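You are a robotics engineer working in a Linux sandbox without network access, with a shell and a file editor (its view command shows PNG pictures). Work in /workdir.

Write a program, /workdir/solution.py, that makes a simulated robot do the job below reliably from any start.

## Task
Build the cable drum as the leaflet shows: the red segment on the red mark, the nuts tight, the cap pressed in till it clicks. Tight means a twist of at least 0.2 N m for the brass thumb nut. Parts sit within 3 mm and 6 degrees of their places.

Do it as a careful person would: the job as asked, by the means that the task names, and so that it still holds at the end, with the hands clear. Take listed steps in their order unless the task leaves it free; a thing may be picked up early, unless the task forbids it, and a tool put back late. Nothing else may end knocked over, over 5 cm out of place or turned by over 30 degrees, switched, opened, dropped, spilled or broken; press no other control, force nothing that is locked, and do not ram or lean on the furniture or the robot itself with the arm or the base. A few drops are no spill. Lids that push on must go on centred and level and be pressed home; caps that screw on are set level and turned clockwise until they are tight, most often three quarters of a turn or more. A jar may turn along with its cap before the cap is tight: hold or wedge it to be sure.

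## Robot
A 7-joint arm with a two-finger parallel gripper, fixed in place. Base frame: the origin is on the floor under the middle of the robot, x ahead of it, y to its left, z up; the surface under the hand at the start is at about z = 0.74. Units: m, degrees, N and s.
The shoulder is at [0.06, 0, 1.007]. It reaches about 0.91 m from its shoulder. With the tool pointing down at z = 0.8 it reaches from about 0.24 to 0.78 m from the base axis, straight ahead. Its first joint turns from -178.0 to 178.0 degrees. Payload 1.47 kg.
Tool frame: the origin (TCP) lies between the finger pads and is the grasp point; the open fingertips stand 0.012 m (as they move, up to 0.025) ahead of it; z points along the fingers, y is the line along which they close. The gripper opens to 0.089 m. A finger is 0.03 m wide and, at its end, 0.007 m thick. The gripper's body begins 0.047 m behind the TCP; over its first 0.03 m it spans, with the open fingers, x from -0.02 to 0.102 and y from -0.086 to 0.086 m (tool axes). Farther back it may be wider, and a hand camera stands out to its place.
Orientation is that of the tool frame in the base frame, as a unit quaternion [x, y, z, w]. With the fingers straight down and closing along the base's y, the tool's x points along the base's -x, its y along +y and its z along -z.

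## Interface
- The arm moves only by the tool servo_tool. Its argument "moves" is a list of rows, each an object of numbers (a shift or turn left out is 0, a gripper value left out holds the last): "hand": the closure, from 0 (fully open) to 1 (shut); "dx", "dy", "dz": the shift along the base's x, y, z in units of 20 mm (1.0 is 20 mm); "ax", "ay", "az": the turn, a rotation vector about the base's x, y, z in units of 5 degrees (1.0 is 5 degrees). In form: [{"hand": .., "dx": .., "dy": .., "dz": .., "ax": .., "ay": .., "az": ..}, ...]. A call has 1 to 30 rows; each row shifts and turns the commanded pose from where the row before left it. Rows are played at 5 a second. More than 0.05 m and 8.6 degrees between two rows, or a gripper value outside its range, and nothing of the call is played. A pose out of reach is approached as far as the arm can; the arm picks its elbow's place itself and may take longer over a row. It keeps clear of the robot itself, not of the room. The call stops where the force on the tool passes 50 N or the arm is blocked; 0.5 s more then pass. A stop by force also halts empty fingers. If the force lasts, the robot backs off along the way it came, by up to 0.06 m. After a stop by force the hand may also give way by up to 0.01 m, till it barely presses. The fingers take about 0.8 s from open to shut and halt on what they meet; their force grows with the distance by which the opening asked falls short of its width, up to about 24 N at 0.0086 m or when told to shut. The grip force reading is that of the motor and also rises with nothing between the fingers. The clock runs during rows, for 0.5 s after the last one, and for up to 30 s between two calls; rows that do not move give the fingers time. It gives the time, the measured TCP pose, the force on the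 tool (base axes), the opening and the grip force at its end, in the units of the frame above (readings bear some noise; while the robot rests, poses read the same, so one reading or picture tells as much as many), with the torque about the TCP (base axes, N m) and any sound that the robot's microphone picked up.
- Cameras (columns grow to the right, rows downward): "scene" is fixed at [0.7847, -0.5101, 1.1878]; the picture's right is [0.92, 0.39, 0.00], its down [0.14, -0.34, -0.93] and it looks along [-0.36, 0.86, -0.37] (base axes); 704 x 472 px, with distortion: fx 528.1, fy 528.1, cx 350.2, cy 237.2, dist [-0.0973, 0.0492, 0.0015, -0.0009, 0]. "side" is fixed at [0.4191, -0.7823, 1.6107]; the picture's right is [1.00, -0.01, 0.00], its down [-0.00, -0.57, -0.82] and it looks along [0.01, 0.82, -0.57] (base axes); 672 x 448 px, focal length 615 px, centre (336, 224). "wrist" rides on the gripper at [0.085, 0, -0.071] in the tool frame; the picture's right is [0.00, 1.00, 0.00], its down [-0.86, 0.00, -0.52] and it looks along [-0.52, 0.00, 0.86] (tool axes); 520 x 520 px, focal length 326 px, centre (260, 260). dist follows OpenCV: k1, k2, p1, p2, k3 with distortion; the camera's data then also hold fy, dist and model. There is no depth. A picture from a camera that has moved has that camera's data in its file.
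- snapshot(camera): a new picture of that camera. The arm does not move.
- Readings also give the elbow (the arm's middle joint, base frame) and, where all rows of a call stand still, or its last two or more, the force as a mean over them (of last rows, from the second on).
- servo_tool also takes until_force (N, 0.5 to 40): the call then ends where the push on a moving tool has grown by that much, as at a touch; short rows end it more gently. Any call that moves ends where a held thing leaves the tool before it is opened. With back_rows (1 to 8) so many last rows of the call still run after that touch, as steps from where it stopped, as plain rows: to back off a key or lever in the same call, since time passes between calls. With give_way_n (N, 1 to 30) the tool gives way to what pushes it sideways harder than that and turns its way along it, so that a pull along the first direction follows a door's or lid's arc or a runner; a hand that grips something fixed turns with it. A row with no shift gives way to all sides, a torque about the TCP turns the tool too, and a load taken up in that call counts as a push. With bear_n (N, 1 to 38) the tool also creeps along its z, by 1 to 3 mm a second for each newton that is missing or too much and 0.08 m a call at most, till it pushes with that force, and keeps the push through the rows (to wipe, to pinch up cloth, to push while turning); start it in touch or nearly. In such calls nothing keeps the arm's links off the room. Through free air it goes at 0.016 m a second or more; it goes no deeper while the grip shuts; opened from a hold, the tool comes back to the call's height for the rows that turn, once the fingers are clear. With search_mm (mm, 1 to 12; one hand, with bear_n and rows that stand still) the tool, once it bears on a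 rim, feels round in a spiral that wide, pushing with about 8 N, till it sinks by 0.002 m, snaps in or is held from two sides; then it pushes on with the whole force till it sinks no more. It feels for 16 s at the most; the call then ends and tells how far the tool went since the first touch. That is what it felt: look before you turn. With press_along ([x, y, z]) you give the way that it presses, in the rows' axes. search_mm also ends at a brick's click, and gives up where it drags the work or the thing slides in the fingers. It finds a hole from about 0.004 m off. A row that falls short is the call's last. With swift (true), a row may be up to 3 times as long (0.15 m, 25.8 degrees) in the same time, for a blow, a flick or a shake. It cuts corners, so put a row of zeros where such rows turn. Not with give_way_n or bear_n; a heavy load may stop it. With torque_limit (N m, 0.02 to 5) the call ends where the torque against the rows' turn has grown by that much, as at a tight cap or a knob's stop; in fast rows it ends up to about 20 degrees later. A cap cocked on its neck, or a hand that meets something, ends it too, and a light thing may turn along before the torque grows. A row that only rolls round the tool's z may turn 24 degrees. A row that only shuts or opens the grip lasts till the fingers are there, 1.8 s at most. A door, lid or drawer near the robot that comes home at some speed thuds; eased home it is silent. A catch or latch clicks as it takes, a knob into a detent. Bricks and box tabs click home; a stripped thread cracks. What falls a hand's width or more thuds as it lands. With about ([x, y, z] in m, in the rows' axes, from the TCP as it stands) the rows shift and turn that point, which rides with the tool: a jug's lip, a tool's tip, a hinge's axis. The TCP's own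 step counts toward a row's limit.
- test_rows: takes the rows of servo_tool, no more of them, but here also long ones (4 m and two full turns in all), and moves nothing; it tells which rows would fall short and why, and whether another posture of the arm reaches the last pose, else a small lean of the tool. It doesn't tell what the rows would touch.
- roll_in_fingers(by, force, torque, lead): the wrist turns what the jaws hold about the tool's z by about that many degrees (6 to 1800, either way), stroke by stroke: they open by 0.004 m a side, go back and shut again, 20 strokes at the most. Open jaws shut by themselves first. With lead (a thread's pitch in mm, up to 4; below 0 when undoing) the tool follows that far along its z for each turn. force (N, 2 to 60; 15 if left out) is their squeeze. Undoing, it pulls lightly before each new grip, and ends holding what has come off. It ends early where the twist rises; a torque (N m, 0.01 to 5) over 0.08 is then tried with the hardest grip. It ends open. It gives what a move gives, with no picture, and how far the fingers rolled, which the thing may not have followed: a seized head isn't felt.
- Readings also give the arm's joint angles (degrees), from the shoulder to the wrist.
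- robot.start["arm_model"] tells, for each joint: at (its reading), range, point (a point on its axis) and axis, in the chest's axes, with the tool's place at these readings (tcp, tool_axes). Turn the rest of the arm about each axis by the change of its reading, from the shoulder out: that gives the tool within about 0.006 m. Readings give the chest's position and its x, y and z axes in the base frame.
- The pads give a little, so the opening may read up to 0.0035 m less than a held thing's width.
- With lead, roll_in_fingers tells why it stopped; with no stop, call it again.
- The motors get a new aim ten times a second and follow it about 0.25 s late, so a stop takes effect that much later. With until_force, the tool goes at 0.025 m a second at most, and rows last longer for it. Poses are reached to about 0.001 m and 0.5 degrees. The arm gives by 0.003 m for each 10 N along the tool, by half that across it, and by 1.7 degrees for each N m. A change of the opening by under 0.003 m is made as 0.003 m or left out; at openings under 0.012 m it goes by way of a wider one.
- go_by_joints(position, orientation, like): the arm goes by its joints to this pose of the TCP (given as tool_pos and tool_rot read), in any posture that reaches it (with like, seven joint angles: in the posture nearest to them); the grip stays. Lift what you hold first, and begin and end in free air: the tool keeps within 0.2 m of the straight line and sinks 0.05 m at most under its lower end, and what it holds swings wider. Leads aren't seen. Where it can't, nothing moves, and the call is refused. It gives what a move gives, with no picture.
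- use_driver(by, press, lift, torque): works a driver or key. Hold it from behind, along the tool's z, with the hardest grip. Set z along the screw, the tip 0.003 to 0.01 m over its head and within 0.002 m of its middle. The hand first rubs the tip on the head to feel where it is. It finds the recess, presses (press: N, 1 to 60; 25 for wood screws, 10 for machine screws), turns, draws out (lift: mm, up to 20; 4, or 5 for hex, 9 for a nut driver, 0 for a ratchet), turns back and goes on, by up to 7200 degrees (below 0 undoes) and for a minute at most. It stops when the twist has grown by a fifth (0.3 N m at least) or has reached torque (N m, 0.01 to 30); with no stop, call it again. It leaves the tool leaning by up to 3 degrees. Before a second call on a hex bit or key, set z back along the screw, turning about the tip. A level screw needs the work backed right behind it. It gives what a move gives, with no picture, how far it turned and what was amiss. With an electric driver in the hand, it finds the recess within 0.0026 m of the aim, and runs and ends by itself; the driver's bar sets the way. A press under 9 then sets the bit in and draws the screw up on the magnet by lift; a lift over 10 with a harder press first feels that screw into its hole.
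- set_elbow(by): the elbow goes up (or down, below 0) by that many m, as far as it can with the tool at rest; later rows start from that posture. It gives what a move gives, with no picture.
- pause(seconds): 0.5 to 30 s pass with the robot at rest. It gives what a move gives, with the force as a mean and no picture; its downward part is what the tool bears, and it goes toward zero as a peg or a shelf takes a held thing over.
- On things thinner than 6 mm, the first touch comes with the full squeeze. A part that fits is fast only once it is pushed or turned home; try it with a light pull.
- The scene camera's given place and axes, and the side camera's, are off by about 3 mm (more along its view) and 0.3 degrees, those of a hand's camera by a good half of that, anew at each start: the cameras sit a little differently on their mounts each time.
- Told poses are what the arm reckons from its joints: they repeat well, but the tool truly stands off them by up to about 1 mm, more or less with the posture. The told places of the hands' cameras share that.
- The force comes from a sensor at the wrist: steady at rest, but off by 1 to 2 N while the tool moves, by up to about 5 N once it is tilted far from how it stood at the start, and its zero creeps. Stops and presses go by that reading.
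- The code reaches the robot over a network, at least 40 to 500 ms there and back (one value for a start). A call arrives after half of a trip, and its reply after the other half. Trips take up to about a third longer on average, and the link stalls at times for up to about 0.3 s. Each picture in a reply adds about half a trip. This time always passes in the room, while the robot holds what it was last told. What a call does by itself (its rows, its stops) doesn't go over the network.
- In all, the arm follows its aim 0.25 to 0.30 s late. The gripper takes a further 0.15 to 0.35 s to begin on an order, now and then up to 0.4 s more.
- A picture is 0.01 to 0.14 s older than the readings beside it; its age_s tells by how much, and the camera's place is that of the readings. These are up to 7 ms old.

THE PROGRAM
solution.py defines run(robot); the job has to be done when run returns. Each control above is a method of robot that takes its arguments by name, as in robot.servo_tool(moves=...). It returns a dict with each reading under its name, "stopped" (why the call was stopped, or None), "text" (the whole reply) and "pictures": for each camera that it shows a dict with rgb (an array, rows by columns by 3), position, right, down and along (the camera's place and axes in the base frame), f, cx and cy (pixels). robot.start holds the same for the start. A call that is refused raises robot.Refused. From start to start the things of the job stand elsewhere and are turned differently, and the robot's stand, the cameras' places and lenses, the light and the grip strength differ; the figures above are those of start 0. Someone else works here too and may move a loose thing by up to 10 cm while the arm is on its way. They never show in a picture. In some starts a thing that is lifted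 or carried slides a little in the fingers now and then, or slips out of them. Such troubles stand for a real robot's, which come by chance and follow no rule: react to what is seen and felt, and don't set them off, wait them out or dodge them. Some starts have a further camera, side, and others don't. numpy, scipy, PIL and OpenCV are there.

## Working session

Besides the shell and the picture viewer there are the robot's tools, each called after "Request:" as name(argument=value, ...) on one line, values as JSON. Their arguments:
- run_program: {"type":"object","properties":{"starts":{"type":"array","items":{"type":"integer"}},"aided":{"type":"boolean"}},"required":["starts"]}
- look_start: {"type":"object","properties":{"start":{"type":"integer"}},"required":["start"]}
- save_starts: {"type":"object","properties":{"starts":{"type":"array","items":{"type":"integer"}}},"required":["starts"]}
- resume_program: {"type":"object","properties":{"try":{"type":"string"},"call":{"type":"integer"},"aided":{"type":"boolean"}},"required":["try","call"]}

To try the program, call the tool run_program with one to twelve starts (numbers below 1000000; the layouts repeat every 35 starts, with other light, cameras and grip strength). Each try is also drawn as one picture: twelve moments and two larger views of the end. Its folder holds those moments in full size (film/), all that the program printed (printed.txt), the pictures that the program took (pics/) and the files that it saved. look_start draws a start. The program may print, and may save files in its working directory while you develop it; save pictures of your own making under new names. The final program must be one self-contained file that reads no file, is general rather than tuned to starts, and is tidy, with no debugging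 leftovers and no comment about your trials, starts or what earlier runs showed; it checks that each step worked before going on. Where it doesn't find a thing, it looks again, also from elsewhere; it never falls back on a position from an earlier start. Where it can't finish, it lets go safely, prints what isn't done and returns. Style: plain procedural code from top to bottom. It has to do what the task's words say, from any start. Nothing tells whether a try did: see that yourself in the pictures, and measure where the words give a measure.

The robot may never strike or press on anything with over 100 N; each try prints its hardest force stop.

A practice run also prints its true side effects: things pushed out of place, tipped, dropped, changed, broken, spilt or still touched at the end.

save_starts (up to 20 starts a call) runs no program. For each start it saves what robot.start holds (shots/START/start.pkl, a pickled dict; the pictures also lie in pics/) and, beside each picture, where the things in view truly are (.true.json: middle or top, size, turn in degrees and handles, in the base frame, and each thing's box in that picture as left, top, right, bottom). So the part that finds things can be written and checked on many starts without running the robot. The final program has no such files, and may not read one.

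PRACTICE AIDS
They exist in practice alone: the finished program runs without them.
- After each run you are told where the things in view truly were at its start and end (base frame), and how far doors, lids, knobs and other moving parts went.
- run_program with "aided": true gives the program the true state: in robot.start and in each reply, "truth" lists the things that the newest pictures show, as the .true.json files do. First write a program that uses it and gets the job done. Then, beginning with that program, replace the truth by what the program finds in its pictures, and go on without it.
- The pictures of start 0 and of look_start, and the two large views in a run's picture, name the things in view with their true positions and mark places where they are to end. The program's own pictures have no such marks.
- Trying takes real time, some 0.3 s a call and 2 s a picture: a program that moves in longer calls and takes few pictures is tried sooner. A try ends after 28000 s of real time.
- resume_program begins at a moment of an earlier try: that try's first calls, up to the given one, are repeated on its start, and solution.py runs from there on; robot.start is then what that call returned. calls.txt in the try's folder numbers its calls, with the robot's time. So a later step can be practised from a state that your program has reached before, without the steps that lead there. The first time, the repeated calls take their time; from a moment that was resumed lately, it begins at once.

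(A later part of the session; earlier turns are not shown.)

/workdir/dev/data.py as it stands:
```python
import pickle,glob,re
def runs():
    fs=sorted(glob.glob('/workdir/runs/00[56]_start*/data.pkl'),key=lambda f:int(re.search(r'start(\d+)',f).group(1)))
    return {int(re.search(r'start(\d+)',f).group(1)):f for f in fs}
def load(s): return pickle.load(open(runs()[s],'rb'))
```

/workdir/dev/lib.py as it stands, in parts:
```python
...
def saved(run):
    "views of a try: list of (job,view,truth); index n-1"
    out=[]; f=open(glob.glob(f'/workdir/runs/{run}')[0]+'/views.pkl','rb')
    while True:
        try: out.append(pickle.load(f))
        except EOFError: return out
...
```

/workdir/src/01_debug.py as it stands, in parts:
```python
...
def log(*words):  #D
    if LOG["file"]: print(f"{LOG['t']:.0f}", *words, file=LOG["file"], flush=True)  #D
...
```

Request:
run_program(starts=[18,5,25,30,19,8], aided=true)

```text
start 18: the program ran to its end; ended at 1175 s after 530 calls; force stops 0; side effects: none; picture: runs/021_start18/film.png
truly, at the start (base frame, m): red rim segment middle [0.355, 0.503, 0.765], turned -43.0 degrees; white rim segment middle [0.229, 0.664, 0.763], turned -39.0 degrees; white rim segment middle [0.411, 0.56, 0.765], turned -47.0 degrees; white rim segment middle [0.381, 0.708, 0.755], turned 143.0 degrees; white rim segment middle [0.298, 0.447, 0.765], turned -44.0 degrees; white rim segment middle [0.198, 0.6, 0.765], turned 133.0 degrees; top drum cheek middle [0.687, 0.206, 0.771], turned -45.0 degrees; spacer sleeve middle [0.243, 0.439, 0.766], turned 12.0 degrees; spacer sleeve middle [0.2, 0.48, 0.766], turned -168.0 degrees; spacer sleeve middle [0.315, 0.308, 0.748], turned -43.0 degrees; anchor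 pin middle [0.646, 0.052, 0.776], turned -45.0 degrees; brass thumb nut middle [0.424, 0.223, 0.752], turned -35.0 degrees; brass thumb nut middle [0.277, 0.39, 0.761], turned 176.0 degrees; brass thumb nut middle [0.382, 0.304, 0.761], turned 20.0 degrees; shaft cap middle [0.566, 0.142, 0.763], turned -34.0 degrees; drum hub middle [0.507, 0.387, 0.798], turned -45.0 degrees
truly, at the end (base frame, m): red rim segment middle [0.451, 0.332, 0.799], turned -45.0 degrees; white rim segment middle [0.487, 0.464, 0.799], turned -165.0 degrees; white rim segment middle [0.562, 0.444, 0.799], turned 135.0 degrees; white rim segment middle [0.431, 0.408, 0.799], turned 75.0 degrees; white rim segment middle [0.583, 0.368, 0.799], turned 75.0 degrees; white rim segment middle [0.527, 0.312, 0.799], turned 15.0 degrees; top drum cheek middle [0.507, 0.388, 0.822], turned -45.0 degrees; spacer sleeve middle [0.546, 0.35, 0.8], turned -62.0 degrees; spacer sleeve middle [0.521, 0.441, 0.8], turned 88.0 degrees; spacer sleeve middle [0.455, 0.374, 0.8], turned -72.0 degrees; anchor pin middle [0.448, 0.328, 0.811], turned -45.0 degrees; brass thumb nut middle [0.521, 0.44, 0.824], turned 95.0 degrees; brass thumb nut middle [0.545, 0.35, 0.824], turned 172.0 degrees; brass thumb nut middle [0.455, 0.374, 0.824], turned 14.0 degrees; shaft cap middle [0.507, 0.388, 0.844], turned -32.0 degrees; drum hub middle [0.507, 0.388, 0.798], turned -45.0 degrees
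The drum is built.

start 5: the program ran to its end; ended at 1241 s after 490 calls; force stops 0; side effects: none; picture: runs/021_start5/film.png
truly, at the start (base frame, m): red rim segment middle [0.39, 0.468, 0.765], turned -43.0 degrees; white rim segment middle [0.3, 0.558, 0.765], turned -48.0 degrees; white rim segment middle [0.447, 0.524, 0.765], turned -47.0 degrees; white rim segment middle [0.313, 0.677, 0.762], turned -91.0 degrees; white rim segment middle [0.334, 0.411, 0.765], turned -44.0 degrees; white rim segment middle [0.213, 0.509, 0.765], turned 30.0 degrees; top drum cheek middle [0.723, 0.171, 0.771], turned -45.0 degrees; spacer sleeve middle [0.424, 0.653, 0.748], turned 137.0 degrees; spacer sleeve middle [0.358, 0.306, 0.766], turned 5.0 degrees; spacer sleeve middle [0.239, 0.386, 0.748], turned 133.0 degrees; anchor pin middle [0.635, 0.107, 0.763], turned -146.0 degrees; brass thumb nut middle [0.421, 0.27, 0.761], turned -79.0 degrees; brass thumb nut middle [0.516, 0.148, 0.761], turned -46.0 degrees; brass thumb nut middle [0.576, 0.123, 0.761], turned -45.0 degrees; shaft cap middle [0.627, 0.068, 0.763], turned -45.0 degrees; drum hub middle [0.542, 0.351, 0.798], turned -45.0 degrees
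truly, at the end (base frame, m): red rim segment middle [0.487, 0.298, 0.799], turned -45.0 degrees; white rim segment middle [0.618, 0.333, 0.799], turned 75.0 degrees; white rim segment middle [0.598, 0.409, 0.799], turned 135.0 degrees; white rim segment middle [0.467, 0.373, 0.799], turned -105.0 degrees; white rim segment middle [0.563, 0.278, 0.799], turned 15.0 degrees; white rim segment middle [0.522, 0.429, 0.799], turned -165.0 degrees; top drum cheek middle [0.543, 0.353, 0.822], turned -45.0 degrees; spacer sleeve middle [0.581, 0.315, 0.8], turned 15.0 degrees; spacer sleeve middle [0.557, 0.406, 0.8], turned -10.0 degrees; spacer sleeve middle [0.49, 0.339, 0.8], turned -165.0 degrees; anchor pin middle [0.484, 0.294, 0.811], turned -127.0 degrees; brass thumb nut middle [0.556, 0.405, 0.824], turned -87.0 degrees; brass thumb nut middle [0.581, 0.315, 0.824], turned -38.0 degrees; brass thumb nut middle [0.49, 0.339, 0.824], turned -25.0 degrees; shaft cap middle [0.543, 0.353, 0.844], turned -45.0 degrees; drum hub middle [0.543, 0.353, 0.798], turned -45.0 degrees
The drum is built.

start 25: the program ran to its end; ended at 1176 s after 515 calls; force stops 0; side effects: none; picture: runs/021_start25/film.png
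truly, at the start (base frame, m): red rim segment middle [0.461, 0.468, 0.765], turned -43.0 degrees; white rim segment middle [0.363, 0.658, 0.761], turned 17.0 degrees; white rim segment middle [0.518, 0.524, 0.765], turned -47.0 degrees; white rim segment middle [0.451, 0.589, 0.765], turned -115.0 degrees; white rim segment middle [0.404, 0.411, 0.765], turned -44.0 degrees; white rim segment middle [0.305, 0.481, 0.765], turned 101.0 degrees; top drum cheek middle [0.793, 0.171, 0.771], turned -45.0 degrees; spacer sleeve middle [0.198, 0.511, 0.748], turned -76.0 degrees; spacer sleeve middle [0.382, 0.313, 0.748], turned 135.0 degrees; spacer sleeve middle [0.609, 0.108, 0.752], turned 49.0 degrees; anchor pin middle [0.772, 0.014, 0.776], turned 95.0 degrees; brass thumb nut middle [0.459, 0.279, 0.761], turned 40.0 degrees; brass thumb nut middle [0.602, 0.179, 0.761], turned 153.0 degrees; brass thumb nut middle [0.646, 0.123, 0.761], turned -45.0 degrees; shaft cap middle [0.698, 0.068, 0.763], turned -45.0 degrees; drum hub middle [0.613, 0.351, 0.798], turned -45.0 degrees
truly, at the end (base frame, m): red rim segment middle [0.557, 0.297, 0.799], turned -45.0 degrees; white rim segment middle [0.668, 0.408, 0.799], turned 135.0 degrees; white rim segment middle [0.634, 0.277, 0.799], turned 15.0 degrees; white rim segment middle [0.689, 0.333, 0.799], turned 75.0 degrees; white rim segment middle [0.592, 0.428, 0.799], turned -165.0 degrees; top drum cheek middle [0.613, 0.353, 0.822], turned -45.0 degrees; spacer sleeve middle [0.627, 0.405, 0.8], turned 51.0 degrees; spacer sleeve middle [0.561, 0.338, 0.8], turned -165.0 degrees; spacer sleeve middle [0.652, 0.314, 0.8], turned -40.0 degrees; anchor pin middle [0.554, 0.294, 0.811], turned 61.0 degrees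; brass thumb nut middle [0.561, 0.339, 0.824], turned 24.0 degrees; brass thumb nut middle [0.651, 0.314, 0.824], turned 160.0 degrees; brass thumb nut middle [0.627, 0.405, 0.824], turned -53.0 degrees; shaft cap middle [0.613, 0.353, 0.844], turned -45.0 degrees; drum hub middle [0.613, 0.353, 0.798], turned -45.0 degrees; drum parts board middle [0.592, 0.331, 0.76], turned -45.0 degrees
The drum is built.

start 30: the program ran to its end; ended at 1919 s after 694 calls; force stops 0; side effects: none; picture: runs/021_start30/film.png
truly, at the start (base frame, m): red rim segment middle [0.249, 0.468, 0.765], turned -43.0 degrees; white rim segment middle [0.064, 0.536, 0.765], turned -129.0 degrees; white rim segment middle [0.305, 0.524, 0.765], turned -47.0 degrees; white rim segment middle [0.232, 0.663, 0.765], turned -87.0 degrees; white rim segment middle [0.192, 0.411, 0.765], turned -44.0 degrees; white rim segment middle [0.069, 0.409, 0.755], turned -53.0 degrees; top drum cheek middle [0.581, 0.171, 0.771], turned -45.0 degrees; spacer sleeve middle [0.115, 0.471, 0.766], turned -130.0 degrees; spacer sleeve middle [0.17, 0.362, 0.766], turned -122.0 degrees; spacer sleeve middle [0.306, 0.251, 0.766], turned -45.0 degrees; anchor pin middle [0.645, -0.049, 0.749], turned 50.0 degrees; brass thumb nut middle [0.349, 0.208, 0.761], turned -45.0 degrees; brass thumb nut middle [0.4, 0.149, 0.761], turned 83.0 degrees; brass thumb nut middle [0.434, 0.123, 0.761], turned -45.0 degrees; shaft cap middle [0.486, 0.068, 0.763], turned -45.0 degrees; drum hub middle [0.401, 0.351, 0.798], turned -45.0 degrees
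truly, at the end (base frame, m): red rim segment middle [0.345, 0.296, 0.799], turned -45.0 degrees; white rim segment middle [0.457, 0.407, 0.799], turned 135.0 degrees; white rim segment middle [0.421, 0.276, 0.799], turned 15.0 degrees; white rim segment middle [0.477, 0.331, 0.799], turned 75.0 degrees; white rim segment middle [0.381, 0.427, 0.799], turned -165.0 degrees; white rim segment middle [0.069, 0.409, 0.755], turned -53.0 degrees; top drum cheek middle [0.581, 0.171, 0.771], turned -45.0 degrees; spacer sleeve middle [0.115, 0.471, 0.766], turned -130.0 degrees; spacer sleeve middle [0.17, 0.362, 0.766], turned -122.0 degrees; spacer sleeve middle [0.306, 0.251, 0.766], turned -45.0 degrees; anchor pin middle [0.645, -0.049, 0.749], turned 50.0 degrees; brass thumb nut middle [0.349, 0.208, 0.761], turned -45.0 degrees; brass thumb nut middle [0.4, 0.149, 0.761], turned 83.0 degrees; brass thumb nut middle [0.434, 0.123, 0.761], turned -45.0 degrees; shaft cap middle [0.486, 0.069, 0.763], turned -45.0 degrees
Not done: still to be built in: white rim segment, spacer sleeve, spacer sleeve, spacer sleeve, top drum cheek, brass thumb nut, brass thumb nut, brass thumb nut, anchor pin, shaft cap.

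start 19: the program ran to its end; ended at 1317 s after 553 calls; force stops 0; side effects: none; picture: runs/021_start19/film.png
truly, at the start (base frame, m): red rim segment middle [0.425, 0.432, 0.765], turned -43.0 degrees; white rim segment middle [0.308, 0.561, 0.765], turned -57.0 degrees; white rim segment middle [0.482, 0.489, 0.765], turned -47.0 degrees; white rim segment middle [0.374, 0.666, 0.762], turned -88.0 degrees; white rim segment middle [0.369, 0.376, 0.765], turned -44.0 degrees; white rim segment middle [0.192, 0.425, 0.755], turned -19.0 degrees; top drum cheek middle [0.758, 0.136, 0.771], turned -45.0 degrees; spacer sleeve middle [0.336, 0.463, 0.766], turned 79.0 degrees; spacer sleeve middle [0.461, 0.573, 0.766], turned -170.0 degrees; spacer sleeve middle [0.381, 0.268, 0.752], turned 52.0 degrees; anchor pin middle [0.717, -0.019, 0.776], turned -45.0 degrees; brass thumb nut middle [0.5, 0.144, 0.751], turned -80.0 degrees; brass thumb nut middle [0.569, 0.13, 0.761], turned -45.0 degrees; brass thumb nut middle [0.623, 0.084, 0.761], turned -134.0 degrees; shaft cap middle [0.663, 0.033, 0.763], turned -45.0 degrees
truly, at the end (base frame, m): red rim segment middle [0.522, 0.26, 0.799], turned -45.0 degrees; white rim segment middle [0.558, 0.391, 0.799], turned -165.0 degrees; white rim segment middle [0.633, 0.371, 0.799], turned 135.0 degrees; white rim segment middle [0.598, 0.24, 0.799], turned 15.0 degrees; white rim segment middle [0.654, 0.295, 0.799], turned 75.0 degrees; white rim segment middle [0.502, 0.336, 0.799], turned -105.0 degrees; top drum cheek middle [0.577, 0.316, 0.822], turned -45.0 degrees; spacer sleeve middle [0.592, 0.368, 0.8], turned 153.0 degrees; spacer sleeve middle [0.526, 0.302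, 0.8], turned 175.0 degrees; spacer sleeve middle [0.617, 0.277, 0.8], turned -22.0 degrees; anchor pin middle [0.519, 0.258, 0.811], turned -45.0 degrees; brass thumb nut middle [0.592, 0.368, 0.824], turned -34.0 degrees; brass thumb nut middle [0.526, 0.302, 0.824], turned -22.0 degrees; brass thumb nut middle [0.616, 0.277, 0.824], turned -143.0 degrees; shaft cap middle [0.578, 0.316, 0.844], turned -45.0 degrees; drum hub middle [0.578, 0.316, 0.798], turned -45.0 degrees
The drum is built.

start 8: the program ran to its end; ended at 1345 s after 673 calls; force stops 4, the hardest at 63 N; side effects: none; picture: runs/021_start8/film.png
truly, at the start (base frame, m): red rim segment middle [0.355, 0.503, 0.765], turned -43.0 degrees; white rim segment middle [0.264, 0.594, 0.765], turned -48.0 degrees; white rim segment middle [0.411, 0.56, 0.765], turned -47.0 degrees; white rim segment middle [0.335, 0.651, 0.765], turned -4.0 degrees; white rim segment middle [0.298, 0.447, 0.765], turned -44.0 degrees; white rim segment middle [0.134, 0.597, 0.755], turned -150.0 degrees; top drum cheek middle [0.687, 0.206, 0.771], turned -45.0 degrees; spacer sleeve middle [0.26, 0.533, 0.766], turned 67.0 degrees; spacer sleeve middle [0.374, 0.264, 0.748], turned 133.0 degrees; spacer sleeve middle [0.3, 0.375, 0.766], turned 43.0 degrees; anchor pin middle [0.646, 0.052, 0.776], turned -45.0 degrees; brass thumb nut middle [0.472, 0.243, 0.761], turned -36.0 degrees; brass thumb nut middle [0.477, 0.185, 0.761], turned -153.0 degrees; brass thumb nut middle [0.545, 0.127, 0.761], turned 36.0 degrees; shaft cap middle [0.592, 0.104, 0.763], turned -45.0 degrees; drum hub middle [0.507, 0.387, 0.798], turned -45.0 degrees
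truly, at the end (base frame, m): red rim segment middle [0.455, 0.311, 0.799], turned -37.0 degrees; white rim segment middle [0.58, 0.365, 0.799], turned 83.0 degrees; white rim segment middle [0.533, 0.302, 0.799], turned 24.0 degrees; white rim segment middle [0.471, 0.446, 0.799], turned -157.0 degrees; white rim segment middle [0.549, 0.437, 0.799], turned 143.0 degrees; white rim segment middle [0.424, 0.383, 0.799], turned -97.0 degrees; top drum cheek middle [0.503, 0.374, 0.822], turned -36.0 degrees; spacer sleeve middle [0.509, 0.427, 0.8], turned 93.0 degrees; spacer sleeve middle [0.453, 0.353, 0.8], turned -67.0 degrees; spacer sleeve middle [0.545, 0.343, 0.8], turned -7.0 degrees; anchor pin middle [0.69, 0.064, 0.776], turned -36.0 degrees; brass thumb nut middle [0.488, 0.225, 0.761], turned -27.0 degrees; brass thumb nut middle [0.452, 0.353, 0.825], turned -166.0 degrees; brass thumb nut middle [0.577, 0.12, 0.761], turned 47.0 degrees; shaft cap middle [0.64, 0.109, 0.763], turned -32.0 degrees; drum hub middle [0.502, 0.374, 0.798], turned -37.0 degrees
Not done: still to be built in: brass thumb nut, brass thumb nut, brass thumb nut, anchor pin, shaft cap.
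```

```bash
cd /workdir; N=22 python3 dev/r.py 021
```

```text
== 5 The drum is built. t 1239
 66 found sleeve 0.49 [-296.6 131.0 -1.9] tilt 73 yaw 179 TRUTH [-1.8 -0.7 -2.8] tilt 90 vs 73
6:white 425 lowered [0.2 0.5 0.6 | 0.1 -0.0 0.1] [-0.3, -0.2, 0.7]
7:sleeve 474 lowered [0.5 0.3 -0.9 | 0.1 -0.1 0.1] [-0.7, -0.5, 2.9]
8:sleeve 514 slid 67 0.59 [1.9 -0.0 -0.2 | -0.0 -4.2 0.2] 
8:sleeve 516 grip 68 0.57 [-0.1 0.1 -0.0 | -0.0 -0.0 0.0] TRUTH [-0.6 0.2 -0.2] tilt 175 vs 0
10:cheek 602 inspect cheek [77, 78] 0.9 [255.0 0.2 13.4] tilt 0 yaw -0 moved [0.1 0.2 0.4] TRUTH [0.4 0.2 -2.6] tilt 0 vs 0
10:cheek 611 last look 79 0.86 [0.1 0.1 -0.1 | 0.0 0.0 0.1] TRUTH [0.4 0.2 -2.6] tilt 0 vs 0
11:nut 757 twist 0.32 28.2
12:nut 876 twist 0.26 28.4
13:nut 1029 twist 0.25 27.7
14:pin 1054 inspect pin [99, 100] 0.58 [249.7 -110.9 9.6] tilt 96 yaw 77 moved [-2.1 0.2 0.5] TRUTH [0.6 0.1 -0.6] tilt 91 vs 96
14:pin 1054 plan None
14:pin 1054 aside plan (2.93, 'w6 t-110 c2.0 g16', '[-180.0 -119.0 9.0] tilt 90 yaw -159')
14:pin 1071 last look 101 0.69 [-0.6 0.8 -0.0 | -0.0 -0.0 -0.3] TRUTH [0.6 0.0 -0.6] tilt 91 vs 96
14:pin 1078 call 418 F [-0.6, -0.4, 0.9] {'stopped': 'row 1: the held thing left the tool'}
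14:pin 1094 inspect pin [102, 103] 0.6 [253.8 -111.5 10.2] tilt 89 yaw 83 moved [2.3 -4.7 0.6] 
14:pin 1094 plan None
14:pin 1094 aside plan (2.95, 'w6 t-90 c2.0 g16', '[-180.0 -119.0 9.0] tilt 90 yaw -159')
14:pin 1140 inspect pin [106, 107] 0.63 [-180.7 -119.1 9.0] tilt 90 yaw 16 moved [-0.2 0.4 -0.9] 
14:pin 1174 lowered [-0.1 -0.5 12.7 | 0.1 0.4 0.0] [-0.5, -0.6, 1.7]
14:pin 1178 lowered [-0.9 1.5 -2.0 | 0.3 -0.1 -0.1] [-0.2, -0.4, 0.8]
15:cap 1239 seated [116] 0.68 [-0.0 0.7 0.0 | -0.0 0.0 -0.0] TRUTH [0.5 1.8 1.9] tilt 0 vs 0
== 8 Not done: still to be built in: brass thumb nut, brass thumb nut, brass thumb nut, anchor  t 1345
 58 found white 0.79 [-304.8 63.2 13.9] tilt 1 yaw -139 TRUTH [0.1 0.1 -2.5] tilt 0 vs 1
 58 found white 0.74 [-318.3 -28.2 14.0] tilt 1 yaw 177 TRUTH [-0.1 0.0 -2.6] tilt 0 vs 1
 58 found red 0.68 [-190.4 -28.7 14.1] tilt 0 yaw -178 TRUTH [0.7 -0.9 -2.6] tilt 0 vs 0
 58 found sleeve 0.47 [-7.2 -179.9 -4.0] tilt 100 yaw 2 TRUTH [-0.5 -0.1 -1.5] tilt 90 vs 100
2:white 152 call 65 F [0.3, 0.2, -0.1] {'stopped': 'row 4: the held thing left the tool'}
2:white 152 DROPPED [-307.8 61.2 67.5] tilt 173 yaw 41
2:white 164 found white 0.79 [-304.2 61.6 11.9] tilt 0 yaw -136 
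2:white 177 inspect white [26, 27] 0.77 [-190.3 50.7 12.1] tilt 0 yaw 178 moved [-0.4 -0.0 0.0] 
2:white 194 call 83 F [-0.3, 0.1, -0.1] {'stopped': 'row 4: the held thing left the tool'}
2:white 194 DROPPED [-188.9 52.0 68.4] tilt 180 yaw 178
2:white 205 found white 0.78 [-190.3 49.9 12.0] tilt 0 yaw 177 
2:white 218 inspect white [31, 32] 0.77 [-191.0 -109.5 12.1] tilt 0 yaw -179 moved [-1.0 -0.0 -1.5] 
4:white 305 plan None
4:white 305 aside plan None
4:white 305 aside plan (6.41, 'w24 t0 c1.6 g16', '[-492.0 -119.0 3.3] tilt 40 yaw 125')
4:white 337 inspect white [45, 46] 0.79 [-304.5 61.5 12.0] tilt 0 yaw -136 moved [-0.3 0.2 0.0] 
4:white 372 lowered [-0.1 0.2 -0.4 | -0.0 0.0 0.1] [-0.4, -0.7, 2.4]
5:white 403 grip 54 0.21 [1.3 0.4 0.0 | -0.0 -0.2 0.1] TRUTH [3.0 0.3 2.8] tilt 0 vs 0
5:white 403 slid 54 0.71 [2.9 0.2 1.0 | 0.0 1.1 -0.6] 
7:sleeve 489 lowered [0.2 0.1 44.0 | 0.2 -0.2 0.1] [-0.1, -0.5, 0.4]
7:sleeve 495 lowered [-0.3 -0.6 -1.4 | 0.2 -0.2 0.1] [-0.3, 0.0, 2.6]
8:sleeve 538 lowered [0.1 0.6 -1.0 | 0.2 -0.2 0.0] [-1.1, -0.7, 2.6]
... 63 more
== 18 The drum is built. t 1173
1:red 182 lowered [-0.3 0.3 0.7 | -0.3 -0.1 -0.1] [-2.2, -0.9, 4.0]
6:white 360 plan None
6:white 360 aside plan None
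6:white 360 aside plan (12.78, 'w24 t0 c8.2 g16 tip[-18. 0. 0.]', '[-264.0 -47.0 16.3] tilt 40 yaw 125')
6:white 380 grip 56 0.15 [0.3 -0.3 0.0 | -0.0 0.0 -0.0] TRUTH [0.2 -0.6 4.5] tilt 155 vs 40
6:white 380 slid 56 0.23 [1.7 -0.0 1.3 | 0.0 0.3 -0.4] TRUTH [-1.5 -0.6 3.2] tilt 155 vs 40
6:white 394 inspect white [57, 58] 0.77 [-265.1 -47.7 13.6] tilt 1 yaw 126 moved [-1.9 -0.8 -4.1] 
6:white 409 call 186 F [-0.1, 0.3, -0.1] {'stopped': 'row 1: the held thing left the tool'}
6:white 409 travel failed True [140.6 -133.4 23.4 | 0.1 -0.7 -5.8] [52.0, 32.7, 17.7, 97.8, -11.0, 51.3, -6.9] [ 48. 23. 0. 108. 1. 49. -27.]
6:white 409 carry failed False
6:white 409 DROPPED [-264.9 -46.3 72.7] tilt 179 yaw 126
6:white 419 found white 0.76 [-272.0 -48.7 12.3] tilt 0 yaw 115 
6:white 429 inspect white [62, 63] 0.77 [-271.8 -48.4 13.9] tilt 1 yaw 115 moved [0.4 0.1 1.6] 
6:white 436 last look 64 0.01 [-0.0 -0.1 0.0 | 0.0 -0.0 0.0] TRUTH [-30.8 48.9 -1.2] tilt 180 vs 1
6:white 444 inspect white [65, 66] 0.21 [-308.4 -48.4 25.7] tilt 91 yaw 131 moved [-25.8 25.8 11.8] TRUTH [-0.5 22.0 -8.5] tilt 180 vs 91
6:white 444 found white 0.8 [-328.3 -35.6 12.5] tilt 0 yaw 114 
6:white 462 inspect white [67, 68] 0.79 [-328.2 -35.9 13.6] tilt 0 yaw 114 moved [-0.1 -0.3 1.1] 
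7:sleeve 528 lowered [0.3 -0.4 44.6 | -0.4 -0.2 -0.1] [-0.4, 0.1, 0.2]
7:sleeve 534 lowered [-0.3 -1.2 -0.7 | 0.1 -0.1 -0.2] [0.0, -0.8, 2.8]
9:sleeve 629 lowered [-1.0 0.7 -2.0 | 0.0 0.0 -0.0] [0.4, 2.4, 0.5]
11:nut 784 twist 0.25 25.3
12:nut 799 plan None
... 9 more
== 19 The drum is built. t 1315
 62 found white 0.79 [-394.5 99.8 12.5] tilt 18 yaw 137 TRUTH [-0.7 -0.4 -4.8] tilt 17 vs 18
 62 found white 0.43 [-156.0 114.6 9.1] tilt 106 yaw -0 TRUTH [-68.1 -19.5 6.9] tilt 0 vs 106
2:white 173 grip 25 0.73 [-0.1 0.5 0.1 | 0.0 0.2 -0.2] TRUTH [-0.6 1.2 2.2] tilt 1 vs 1
2:white 178 lowered [0.2 -0.4 0.5 | -0.1 -0.5 0.3] [-2.1, -3.1, 3.4]
5:white 274 inspect white [37, 38] 0.76 [-394.9 100.4 10.2] tilt 17 yaw 137 moved [0.1 0.7 -2.3] TRUTH [-0.8 -0.0 -2.6] tilt 17 vs 17
5:white 282 last look 39 0.8 [-0.5 -0.9 -0.0 | 0.0 -0.0 -0.1] TRUTH [-0.8 -0.0 -2.6] tilt 17 vs 17
5:white 297 slid 40 0.71 [-0.6 0.2 0.4 | 0.3 -0.4 1.5] 
6:white 315 inspect white [42, 43] 0.33 [-145.7 118.9 7.3] tilt 90 yaw 0 moved [10.3 -4.3 -1.8] TRUTH [-1.4 -111.3 42.9] tilt 0 vs 90
6:white 446 found white 0.41 [-350.3 -196.3 6.5] tilt 88 yaw 25 
6:white 486 inspect white [66, 67] 0.61 [-349.3 -196.1 -1.4] tilt 90 yaw 26 moved [0.9 -0.6 -7.9] 
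6:white 486 plan None
6:white 486 aside plan None
6:white 486 aside plan (5.81, 'w24 t0 c1.6 g16', '[-192.0 -119.0 16.3] tilt 40 yaw 125')
6:white 525 inspect white [70, 71] 0.81 [-186.3 -112.6 12.3] tilt 0 yaw 146 moved [9.2 0.3 -4.9] 
7:sleeve 593 lowered [0.1 0.1 -0.8 | 0.1 -0.2 0.1] [-0.7, -1.0, 4.4]
10:cheek 690 inspect cheek [91, 92] 0.89 [255.2 0.1 13.9] tilt 0 yaw 0 moved [0.2 -0.0 0.9] TRUTH [-0.7 0.2 -3.9] tilt 0 vs 0
10:cheek 698 last look 93 0.85 [-0.0 -0.2 -0.1 | 0.0 -0.0 -0.1] TRUTH [-0.7 0.2 -3.9] tilt 0 vs 0
10:cheek 710 grip 94 0.77 [0.2 0.3 0.3 | 0.1 0.0 -0.0] TRUTH [-0.7 -0.0 2.8] tilt 1 vs 0
10:cheek 719 seated [95] 0.82 [-0.2 0.0 -0.4 | 0.1 0.0 0.1] TRUTH [-1.3 -0.3 -3.0] tilt 0 vs 0
11:nut 731 plan None
11:nut 731 aside plan (1.24, 'w25 t-50 c0.3 g16', '[-180.0 -107.0 9.5] tilt 12 yaw 85')
11:nut 753 slid 99 0.67 [1.8 0.3 -2.4 | -0.1 -3.2 0.4] TRUTH [-2.0 0.2 3.0] tilt 12 vs 9
... 16 more
== 25 The drum is built. t 1174
 62 found pin 0.65 [351.8 -124.8 35.8] tilt 0 yaw 45 TRUTH [-0.8 -0.1 0.4] tilt 4 vs 0
4:white 280 plan None
4:white 280 aside plan (2.65, 'w24 t25 c0.8 g16', '[-192.0 -95.0 12.0] tilt 0 yaw -135')
4:white 294 carry failed True
4:white 294 carry failed True
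4:white 298 slid 45 0.73 [-0.6 0.5 1.0 | 0.4 0.3 -3.0] 
4:white 315 inspect white [46, 47] 0.8 [-306.5 -122.3 14.1] tilt 0 yaw -34 moved [0.0 0.1 1.7] 
7:sleeve 441 travel failed False [-36.7 -15.5 -26.3 | 65.8 -0.8 -138.9] [68.6, 23.6, 4.5, 112.8, 11.4, 44.9, 79.5] [100. 30. 0. 122. -78. 61. -33.]
11:nut 649 grip 85 0.46 [0.6 -0.1 0.0 | -0.0 -0.2 0.0] TRUTH [0.4 0.1 -1.9] tilt 8 vs 0
11:nut 649 slid 85 0.7 [-0.8 -0.3 -0.4 | -0.0 -8.5 -0.0] 
11:nut 653 lowered [0.5 0.2 13.4 | -0.0 0.1 -0.0] [-0.2, -0.2, -0.5]
11:nut 657 lowered [-0.4 -0.7 5.1 | 0.5 -0.5 0.2] [0.1, 0.4, 1.2]
11:nut 744 twist 0.19 21.1
11:nut 759 twist 0.26 20.6
12:nut 891 twist 0.22 21.3
13:nut 1022 twist 0.24 20.8
14:pin 1047 inspect pin [99, 100] 0.12 [344.7 -117.7 30.9] tilt 90 yaw 178 moved [-0.1 10.0 -4.9] TRUTH [97.6 -36.2 -34.6] tilt 91 vs 90
14:pin 1047 found pin 0.66 [427.0 -92.7 -3.4] tilt 90 yaw -67 
14:pin 1061 inspect pin [101, 102] 0.64 [426.5 -92.9 -1.3] tilt 85 yaw -66 moved [-0.6 0.2 2.1] TRUTH [1.0 0.2 -1.3] tilt 91 vs 85
14:pin 1068 last look 103 0.56 [0.2 0.1 -0.0 | -0.0 -0.0 0.1] TRUTH [1.0 0.2 -1.3] tilt 91 vs 85
14:pin 1081 grip 104 0.68 [0.3 0.4 0.0 | -0.0 -0.1 0.0] TRUTH [0.5 -0.2 0.9] tilt 6 vs 0
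14:pin 1085 grip 105 0.67 [-0.1 0.0 0.0 | -0.0 -0.1 0.0] TRUTH [0.1 0.5 1.5] tilt 6 vs 0
... 8 more
== 30 Not done: still to be built in: white rim segment, spacer sleeve, spacer sleeve, spacer sl t 1887
 68 found white 0.77 [-373.0 -108.3 14.7] tilt 1 yaw 96 TRUTH [0.3 0.4 -2.6] tilt 0 vs 1
 68 found white 0.46 [-130.3 86.6 24.3] tilt 101 yaw 3 TRUTH [-64.2 17.7 -7.9] tilt 0 vs 101
 68 found pin 0.66 [439.6 -115.8 19.1] tilt 18 yaw -3 TRUTH [11.8 -8.8 -10.8] tilt 91 vs 18
5:white 303 gone white 0.3 [-130.3 86.6 24.3] tilt 101 yaw 3 [36, 37]
5:white 303 found white 0.56 [-259.5 -175.4 10.5] tilt 92 yaw -0 TRUTH [-24.2 -1.9 -13.1] tilt 90 vs 92
5:white 348 lowered [-0.2 -0.2 12.8 | -0.0 0.3 0.4] [-0.3, -0.3, -0.9]
5:white 352 lowered [-1.1 -0.4 -0.7 | -0.2 0.2 -0.1] [-0.9, -0.6, 4.2]
6:white 366 inspect white [42, 43] 0.37 [-266.2 -178.4 24.1] tilt 87 yaw 0 moved [-6.9 2.6 13.6] TRUTH [-16.9 -4.2 -26.7] tilt 90 vs 87
6:white 366 plan None
6:white 366 aside plan (11.91, 'w24 t-15 c8.5 g21 tip[25. 0. 0.]', '[-192.0 -47.0 12.0] tilt 0 yaw 125')
6:white 380 last look 44 0.16 [0.9 -0.2 0.0 | 0.0 0.0 0.1] TRUTH [-16.9 -4.2 -26.7] tilt 90 vs 93
6:white 422 gone pin 0.22 [439.6 -115.8 19.1] tilt 18 yaw -3 [54, 55]
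6:white 422 found white 0.42 [-275.2 -194.2 -0.9] tilt 89 yaw -8 
6:white 422 found pin 0.63 [443.3 -111.0 -4.0] tilt 90 yaw -88 
6:white 456 inspect white [56, 57] 0.54 [-275.1 -194.1 -1.9] tilt 90 yaw -8 moved [0.1 0.1 -1.1] 
6:white 456 plan None
6:white 456 aside plan (12.47, 'w24 t-7 c8.7 g16 tip[25. 0. 0.]', '[-192.0 -47.0 12.0] tilt 0 yaw 45')
6:white 468 travel failed True [-14.2 -8.0 -56.6 | -10.5 -25.3 13.2] [77.1, -1.3, 38.3, 150.9, -72.3, 50.0, 81.9] [127. 21. 0. 144. -78. 66. 78.]
6:white 474 travel failed True [-14.0 -7.4 -174.6 | -10.7 -25.2 13.2] [169.3, -28.3, -45.0, 147.1, -70.8, 79.4, 68.1] [127. 21. 0. 144. -78. 66. 78.]
6:white 477 travel failed True [-14.0 -7.4 -174.6 | -10.7 -25.2 13.2] [169.3, -28.3, -45.0, 147.1, -70.8, 79.4, 68.1] [127. 21. 0. 144. -78. 66. 78.]
6:white 528 found white 0.45 [-275.0 -194.1 -1.7] tilt 91 yaw -8 
6:white 564 inspect white [69, 70] 0.55 [-275.3 -194.3 -1.7] tilt 91 yaw -8 moved [-0.3 0.1 0.0] 
... 25 more
```

```bash
cd /workdir; awk '/STEP cheek/{f=1} f' runs/021_start8/log.txt | grep -v seed | cut -c1-190 | head -75
```

```text
605 STEP cheek 79
614  inspect cheek [83, 84] 0.87 [254.8 -0.9 12.6] tilt 0 yaw -0 moved [-0.8 -0.5 -0.4] TRUTH [0.4 -0.5 -2.7] tilt 0 vs 0
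614  plan (0.0, 'w46 t0 c0.0 g16', '[0.0 0.0 89.3] tilt 180 yaw 150')
623  last look 85 0.83 [0.6 -0.2 0.1 | 0.0 0.0 0.2] TRUTH [0.4 -0.5 -2.7] tilt 0 vs 0
629  gripped 0.046 [0.3 -0.5 0.0 | 0.3 -0.2 0.1] [-0.9, -0.6, -0.4]
635   grip 86 0.76 [1.6 0.0 -0.4 | 0.1 0.4 0.1] TRUTH [1.9 -0.3 2.4] tilt 0 vs 0
635   slid 86 0.78 [1.7 0.0 -0.9 | 0.2 0.5 0.1] TRUTH [0.3 -0.4 3.3] tilt 0 vs 1
641   lowered [0.5 0.6 -0.2 | 0.1 0.1 -0.0] [0.5, -0.2, -0.6]
644   seated [87] 0.76 [0.1 0.7 -0.4 | 0.1 0.0 0.1] TRUTH [0.6 0.3 -3.0] tilt 0 vs 0
644 STEP nut 81
655  inspect nut [88, 89] 0.52 [119.8 -164.1 8.0] tilt 0 yaw 45 moved [0.5 0.4 -0.4] 
655  plan (0.96, 'w25 t0 c0.5 g16', '[-27.0 -46.8 98.0] tilt 180 yaw 150')
668  last look 90 0.77 [1.0 -1.0 0.0 | -0.0 -0.0 0.0] 
674  gripped 0.0256 [0.2 -0.3 0.1 | 0.4 0.0 0.1] [-0.1, 0.0, 0.0]
679   grip 91 0.74 [-0.8 -0.3 -0.1 | 0.0 -0.2 0.0] 
683       call 332   F [-0.2, -0.6, 0.0] {'stopped': 'row 11: touch'}
683   lowered [0.3 -0.5 5.7 | -0.1 -0.2 0.0] [-0.2, -0.6, 0.0]
690       call 334  {'torque_limit': 0.12} F [-1.0, 3.1, -0.5] {}
699       call 336  {'torque_limit': 0.12} F [-2.0, 3.7, 0.7] {}
708       call 338  {'torque_limit': 0.12} F [-2.5, 2.6, -0.4] {}
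716       call 340  {'torque_limit': 0.12} F [-2.6, 6.2, -0.6] {}
725       call 342  {'torque_limit': 0.12} F [-3.2, 5.9, -0.6] {}
735       call 344  {'torque_limit': 0.12} F [-3.6, 8.9, -0.6] {}
745       call 346  {'torque_limit': 0.12} F [-3.4, 11.7, -0.6] {}
753       call 348  {'torque_limit': 0.12} F [-2.9, 15.6, -1.0] {}
760       call 350  {'torque_limit': 0.12} F [-0.4, -1.8, -0.2] {'stopped': 'row 4: the torque grew by the amount asked'}
776   twist 0.16 27.7
780       call 366   F [-1.4, -5.6, -2.0] {'stopped': 'row 8: the force on the tool passed its limit at 55 N (the readings are from after the stop)', 'stops so far': '1, the hardest at 55 N'
782       call 367  {'torque_limit': 0.12} F [-1.4, -3.2, -0.8] {'stopped': 'row 5: the torque grew by the amount asked', 'stops so far': '1, the hardest at 55 N'}
784       call 368   F [-12.6, -12.5, 1.0] {'stops so far': '1, the hardest at 55 N'}
786       call 369   F [-22.0, -25.7, 8.3] {'stops so far': '1, the hardest at 55 N'}
787       call 370   F [-21.3, -23.9, 6.9] {'stops so far': '1, the hardest at 55 N'}
788       call 371   F [-19.3, -21.3, 5.9] {'stops so far': '1, the hardest at 55 N'}
788       call 372   F [-18.5, -21.1, 5.5] {'stops so far': '1, the hardest at 55 N'}
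789       call 373   F [-19.1, -21.4, 5.6] {'stops so far': '1, the hardest at 55 N'}
790       call 374   F [-17.3, -19.4, 5.0] {'stops so far': '1, the hardest at 55 N'}
791       call 375   F [-16.0, -17.6, 4.2] {'stops so far': '1, the hardest at 55 N'}
792       call 376   F [-14.5, -16.4, 2.9] {'stops so far': '1, the hardest at 55 N'}
793       call 377   F [-13.6, -16.8, 3.4] {'stops so far': '1, the hardest at 55 N'}
794       call 378   F [-14.1, -15.8, 3.5] {'stops so far': '1, the hardest at 55 N'}
794       call 379   F [-11.4, -15.3, 2.2] {'stops so far': '1, the hardest at 55 N'}
795       call 380   F [-11.3, -14.8, 2.1] {'stops so far': '1, the hardest at 55 N'}
796       call 381   F [-9.6, -13.8, 1.4] {'stops so far': '1, the hardest at 55 N'}
797       call 382   F [-8.1, -12.3, 1.0] {'stops so far': '1, the hardest at 55 N'}
797   twist 0.14 27.8
800       call 383   F [-1.5, 0.0, 2.4] {'stops so far': '1, the hardest at 55 N'}
804       call 384  {'torque_limit': 0.12} F [-1.6, 2.9, -1.0] {'stopped': 'row 13: the torque grew by the amount asked', 'stops so far': '1, the hardest at 55 N'}
808       call 385   F [-7.2, 0.4, 9.4] {'stops so far': '1, the hardest at 55 N'}
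809       call 386   F [-4.8, -5.3, 11.2] {'stops so far': '1, the hardest at 55 N'}
810       call 387   F [-2.6, -4.5, 9.6] {'stops so far': '1, the hardest at 55 N'}
811       call 388   F [-2.6, -3.8, 8.7] {'stops so far': '1, the hardest at 55 N'}
812       call 389   F [1.0, -3.2, 8.3] {'stops so far': '1, the hardest at 55 N'}
812       call 390   F [-0.4, -5.3, 10.7] {'stops so far': '1, the hardest at 55 N'}
813       call 391   F [0.0, -4.0, 9.4] {'stops so far': '1, the hardest at 55 N'}
814       call 392   F [0.2, -2.6, 8.0] {'stops so far': '1, the hardest at 55 N'}
815       call 393   F [1.9, -3.0, 8.5] {'stops so far': '1, the hardest at 55 N'}
816       call 394   F [0.0, -4.4, 10.1] {'stops so far': '1, the hardest at 55 N'}
817       call 395   F [-0.7, -3.0, 10.3] {'stops so far': '1, the hardest at 55 N'}
818       call 396   F [2.6, -3.2, 7.2] {'stops so far': '1, the hardest at 55 N'}
818       call 397   F [1.0, -3.3, 7.9] {'stops so far': '1, the hardest at 55 N'}
819       call 398   F [0.5, -3.4, 7.6] {'stops so far': '1, the hardest at 55 N'}
820       call 399   F [1.7, -2.4, 7.5] {'stops so far': '1, the hardest at 55 N'}
820   twist 0.19 22.8
826       call 400   F [-17.1, 7.9, -2.3] {'stops so far': '1, the hardest at 55 N'}
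828       call 401  {'torque_limit': 0.12} F [-0.4, 2.1, -0.3] {'stopped': 'row 5: the torque grew by the amount asked', 'stops so far': '1, the hardest at 55 N'}
830       call 402   F [-2.5, -0.4, 2.5] {'stops so far': '1, the hardest at 55 N'}
832       call 403   F [-0.9, 0.5, 6.8] {'stops so far': '1, the hardest at 55 N'}
833       call 404   F [-0.4, 2.2, 4.8] {'stops so far': '1, the hardest at 55 N'}
834       call 405   F [0.9, 2.8, 3.7] {'stops so far': '1, the hardest at 55 N'}
834       call 406   F [2.3, 2.6, 4.9] {'stops so far': '1, the hardest at 55 N'}
835       call 407   F [2.1, 3.4, 3.6] {'stops so far': '1, the hardest at 55 N'}
836       call 408   F [1.4, 3.2, 4.7] {'stops so far': '1, the hardest at 55 N'}
837       call 409   F [2.3, 3.0, 6.0] {'stops so far': '1, the hardest at 55 N'}
838       call 410   F [2.9, 2.7, 5.3] {'stops so far': '1, the hardest at 55 N'}
839       call 411   F [3.4, 4.2, 4.7] {'stops so far': '1, the hardest at 55 N'}
```

```bash
cd /workdir && ls runs/021_start8/film; python3 - <<'E'
exec(open('/workdir/dev/lib.py').read())
S=saved('021_start8')
for n in (90,91,92,93): 
    r=S[n-1][1]['reading']; print(n,r['t'],r['joint angles'],r['tool_pos'],r['elbow'])
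for s in (18,5,25,19):
    print(s,[l.split('F')[1].split(']')[0].strip()+']' for l in open(f'/workdir/runs/021_start{s}/log.txt') if 'torque_limit' in l][:27:2])
E
```

```text
00_0s.png
01_39s.png
02_104s.png
03_151s.png
04_221s.png
05_309s.png
06_478s.png
07_661s.png
08_871s.png
09_1021s.png
10_1201s.png
11_1345s.png
90 668.4 [-45.8, 29.8, 72.4, 128.3, -38.8, 49.0, -67.7] [0.4755, 0.1858, 0.8273] [0.2071, -0.0789, 1.2529]
91 679.0 [-10.2, 37.7, 64.4, 105.3, -38.7, 62.8, -50.9] [0.4547, 0.3728, 0.8728] [0.2619, 0.012, 1.225]
92 927.8 [-9.7, 32.6, 62.5, 105.5, -32.9, 61.9, -137.0] [0.4546, 0.3711, 0.8928] [0.243, 0.0159, 1.241]
93 935.1 [-17.2, 1.3, 59.2, 140.0, 24.5, 16.7, -40.6] [0.4293, 0.3337, 0.8851] [0.105, 0.0332, 1.299]
18 ['[-0.6, 0.2, 2.3]', '[0.0, -1.8, 2.9]', '[1.5, -2.8, 0.7]', '[-1.1, -5.8, 3.0]', '[-0.9, 0.3, 0.8]', '[-0.9, -4.0, 0.3]', '[-2.0, -7.3, 1.9]', '[1.3, -4.9, 0.2]', '[-1.0, -8.0, 1.0]', '[-0.2, 0.2, 0.0]', '[-0.3, -3.4, 0.6]', '[-1.8, -4.8, 1.9]', '[-1.9, -5.9, 1.7]']
5 ['[0.0, -3.0, 0.6]', '[-2.5, -6.3, 1.7]', '[-2.0, -8.4, 1.6]', '[-2.7, -8.8, 3.9]', '[0.8, 1.3, 0.6]', '[0.6, -2.1, 3.3]', '[-0.8, -0.5, 1.0]', '[-0.7, -0.6, 3.7]', '[-1.3, 0.5, 1.0]', '[-0.3, -5.1, 1.0]', '[-0.3, -6.5, 2.5]', '[-2.1, -11.1, 4.3]', '[-2.2, -14.6, 4.2]', '[-1.7, -16.3, 3.5]']
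25 ['[-0.2, 0.4, 0.2]', '[0.6, -1.0, 2.4]', '[-0.6, -4.5, 0.7]', '[0.2, -5.4, 0.1]', '[0.8, 1.0, 0.3]', '[3.5, 1.0, 0.0]', '[-0.3, -5.0, 0.9]', '[-2.4, -7.9, 1.7]', '[-1.6, -7.5, 0.7]', '[-0.7, -0.4, 0.2]', '[0.6, -3.3, 0.6]', '[-1.6, -6.3, 1.9]', '[-1.9, -6.6, 1.5]', '[-1.5, -0.7, 0.3]']
19 ['[0.1, 2.2, 1.7]', '[0.7, 3.0, 1.1]', '[1.1, -2.1, 0.0]', '[0.0, -4.4, 0.8]', '[-1.2, -0.2, 0.3]', '[1.1, 3.8, 0.4]', '[2.2, 6.4, -0.4]', '[2.1, 7.1, 0.0]', '[5.8, 10.1, -0.2]', '[0.1, 0.2, 2.6]', '[1.1, -1.9, -0.4]', '[0.1, -3.3, 0.2]', '[-1.1, -4.3, 1.8]']
```

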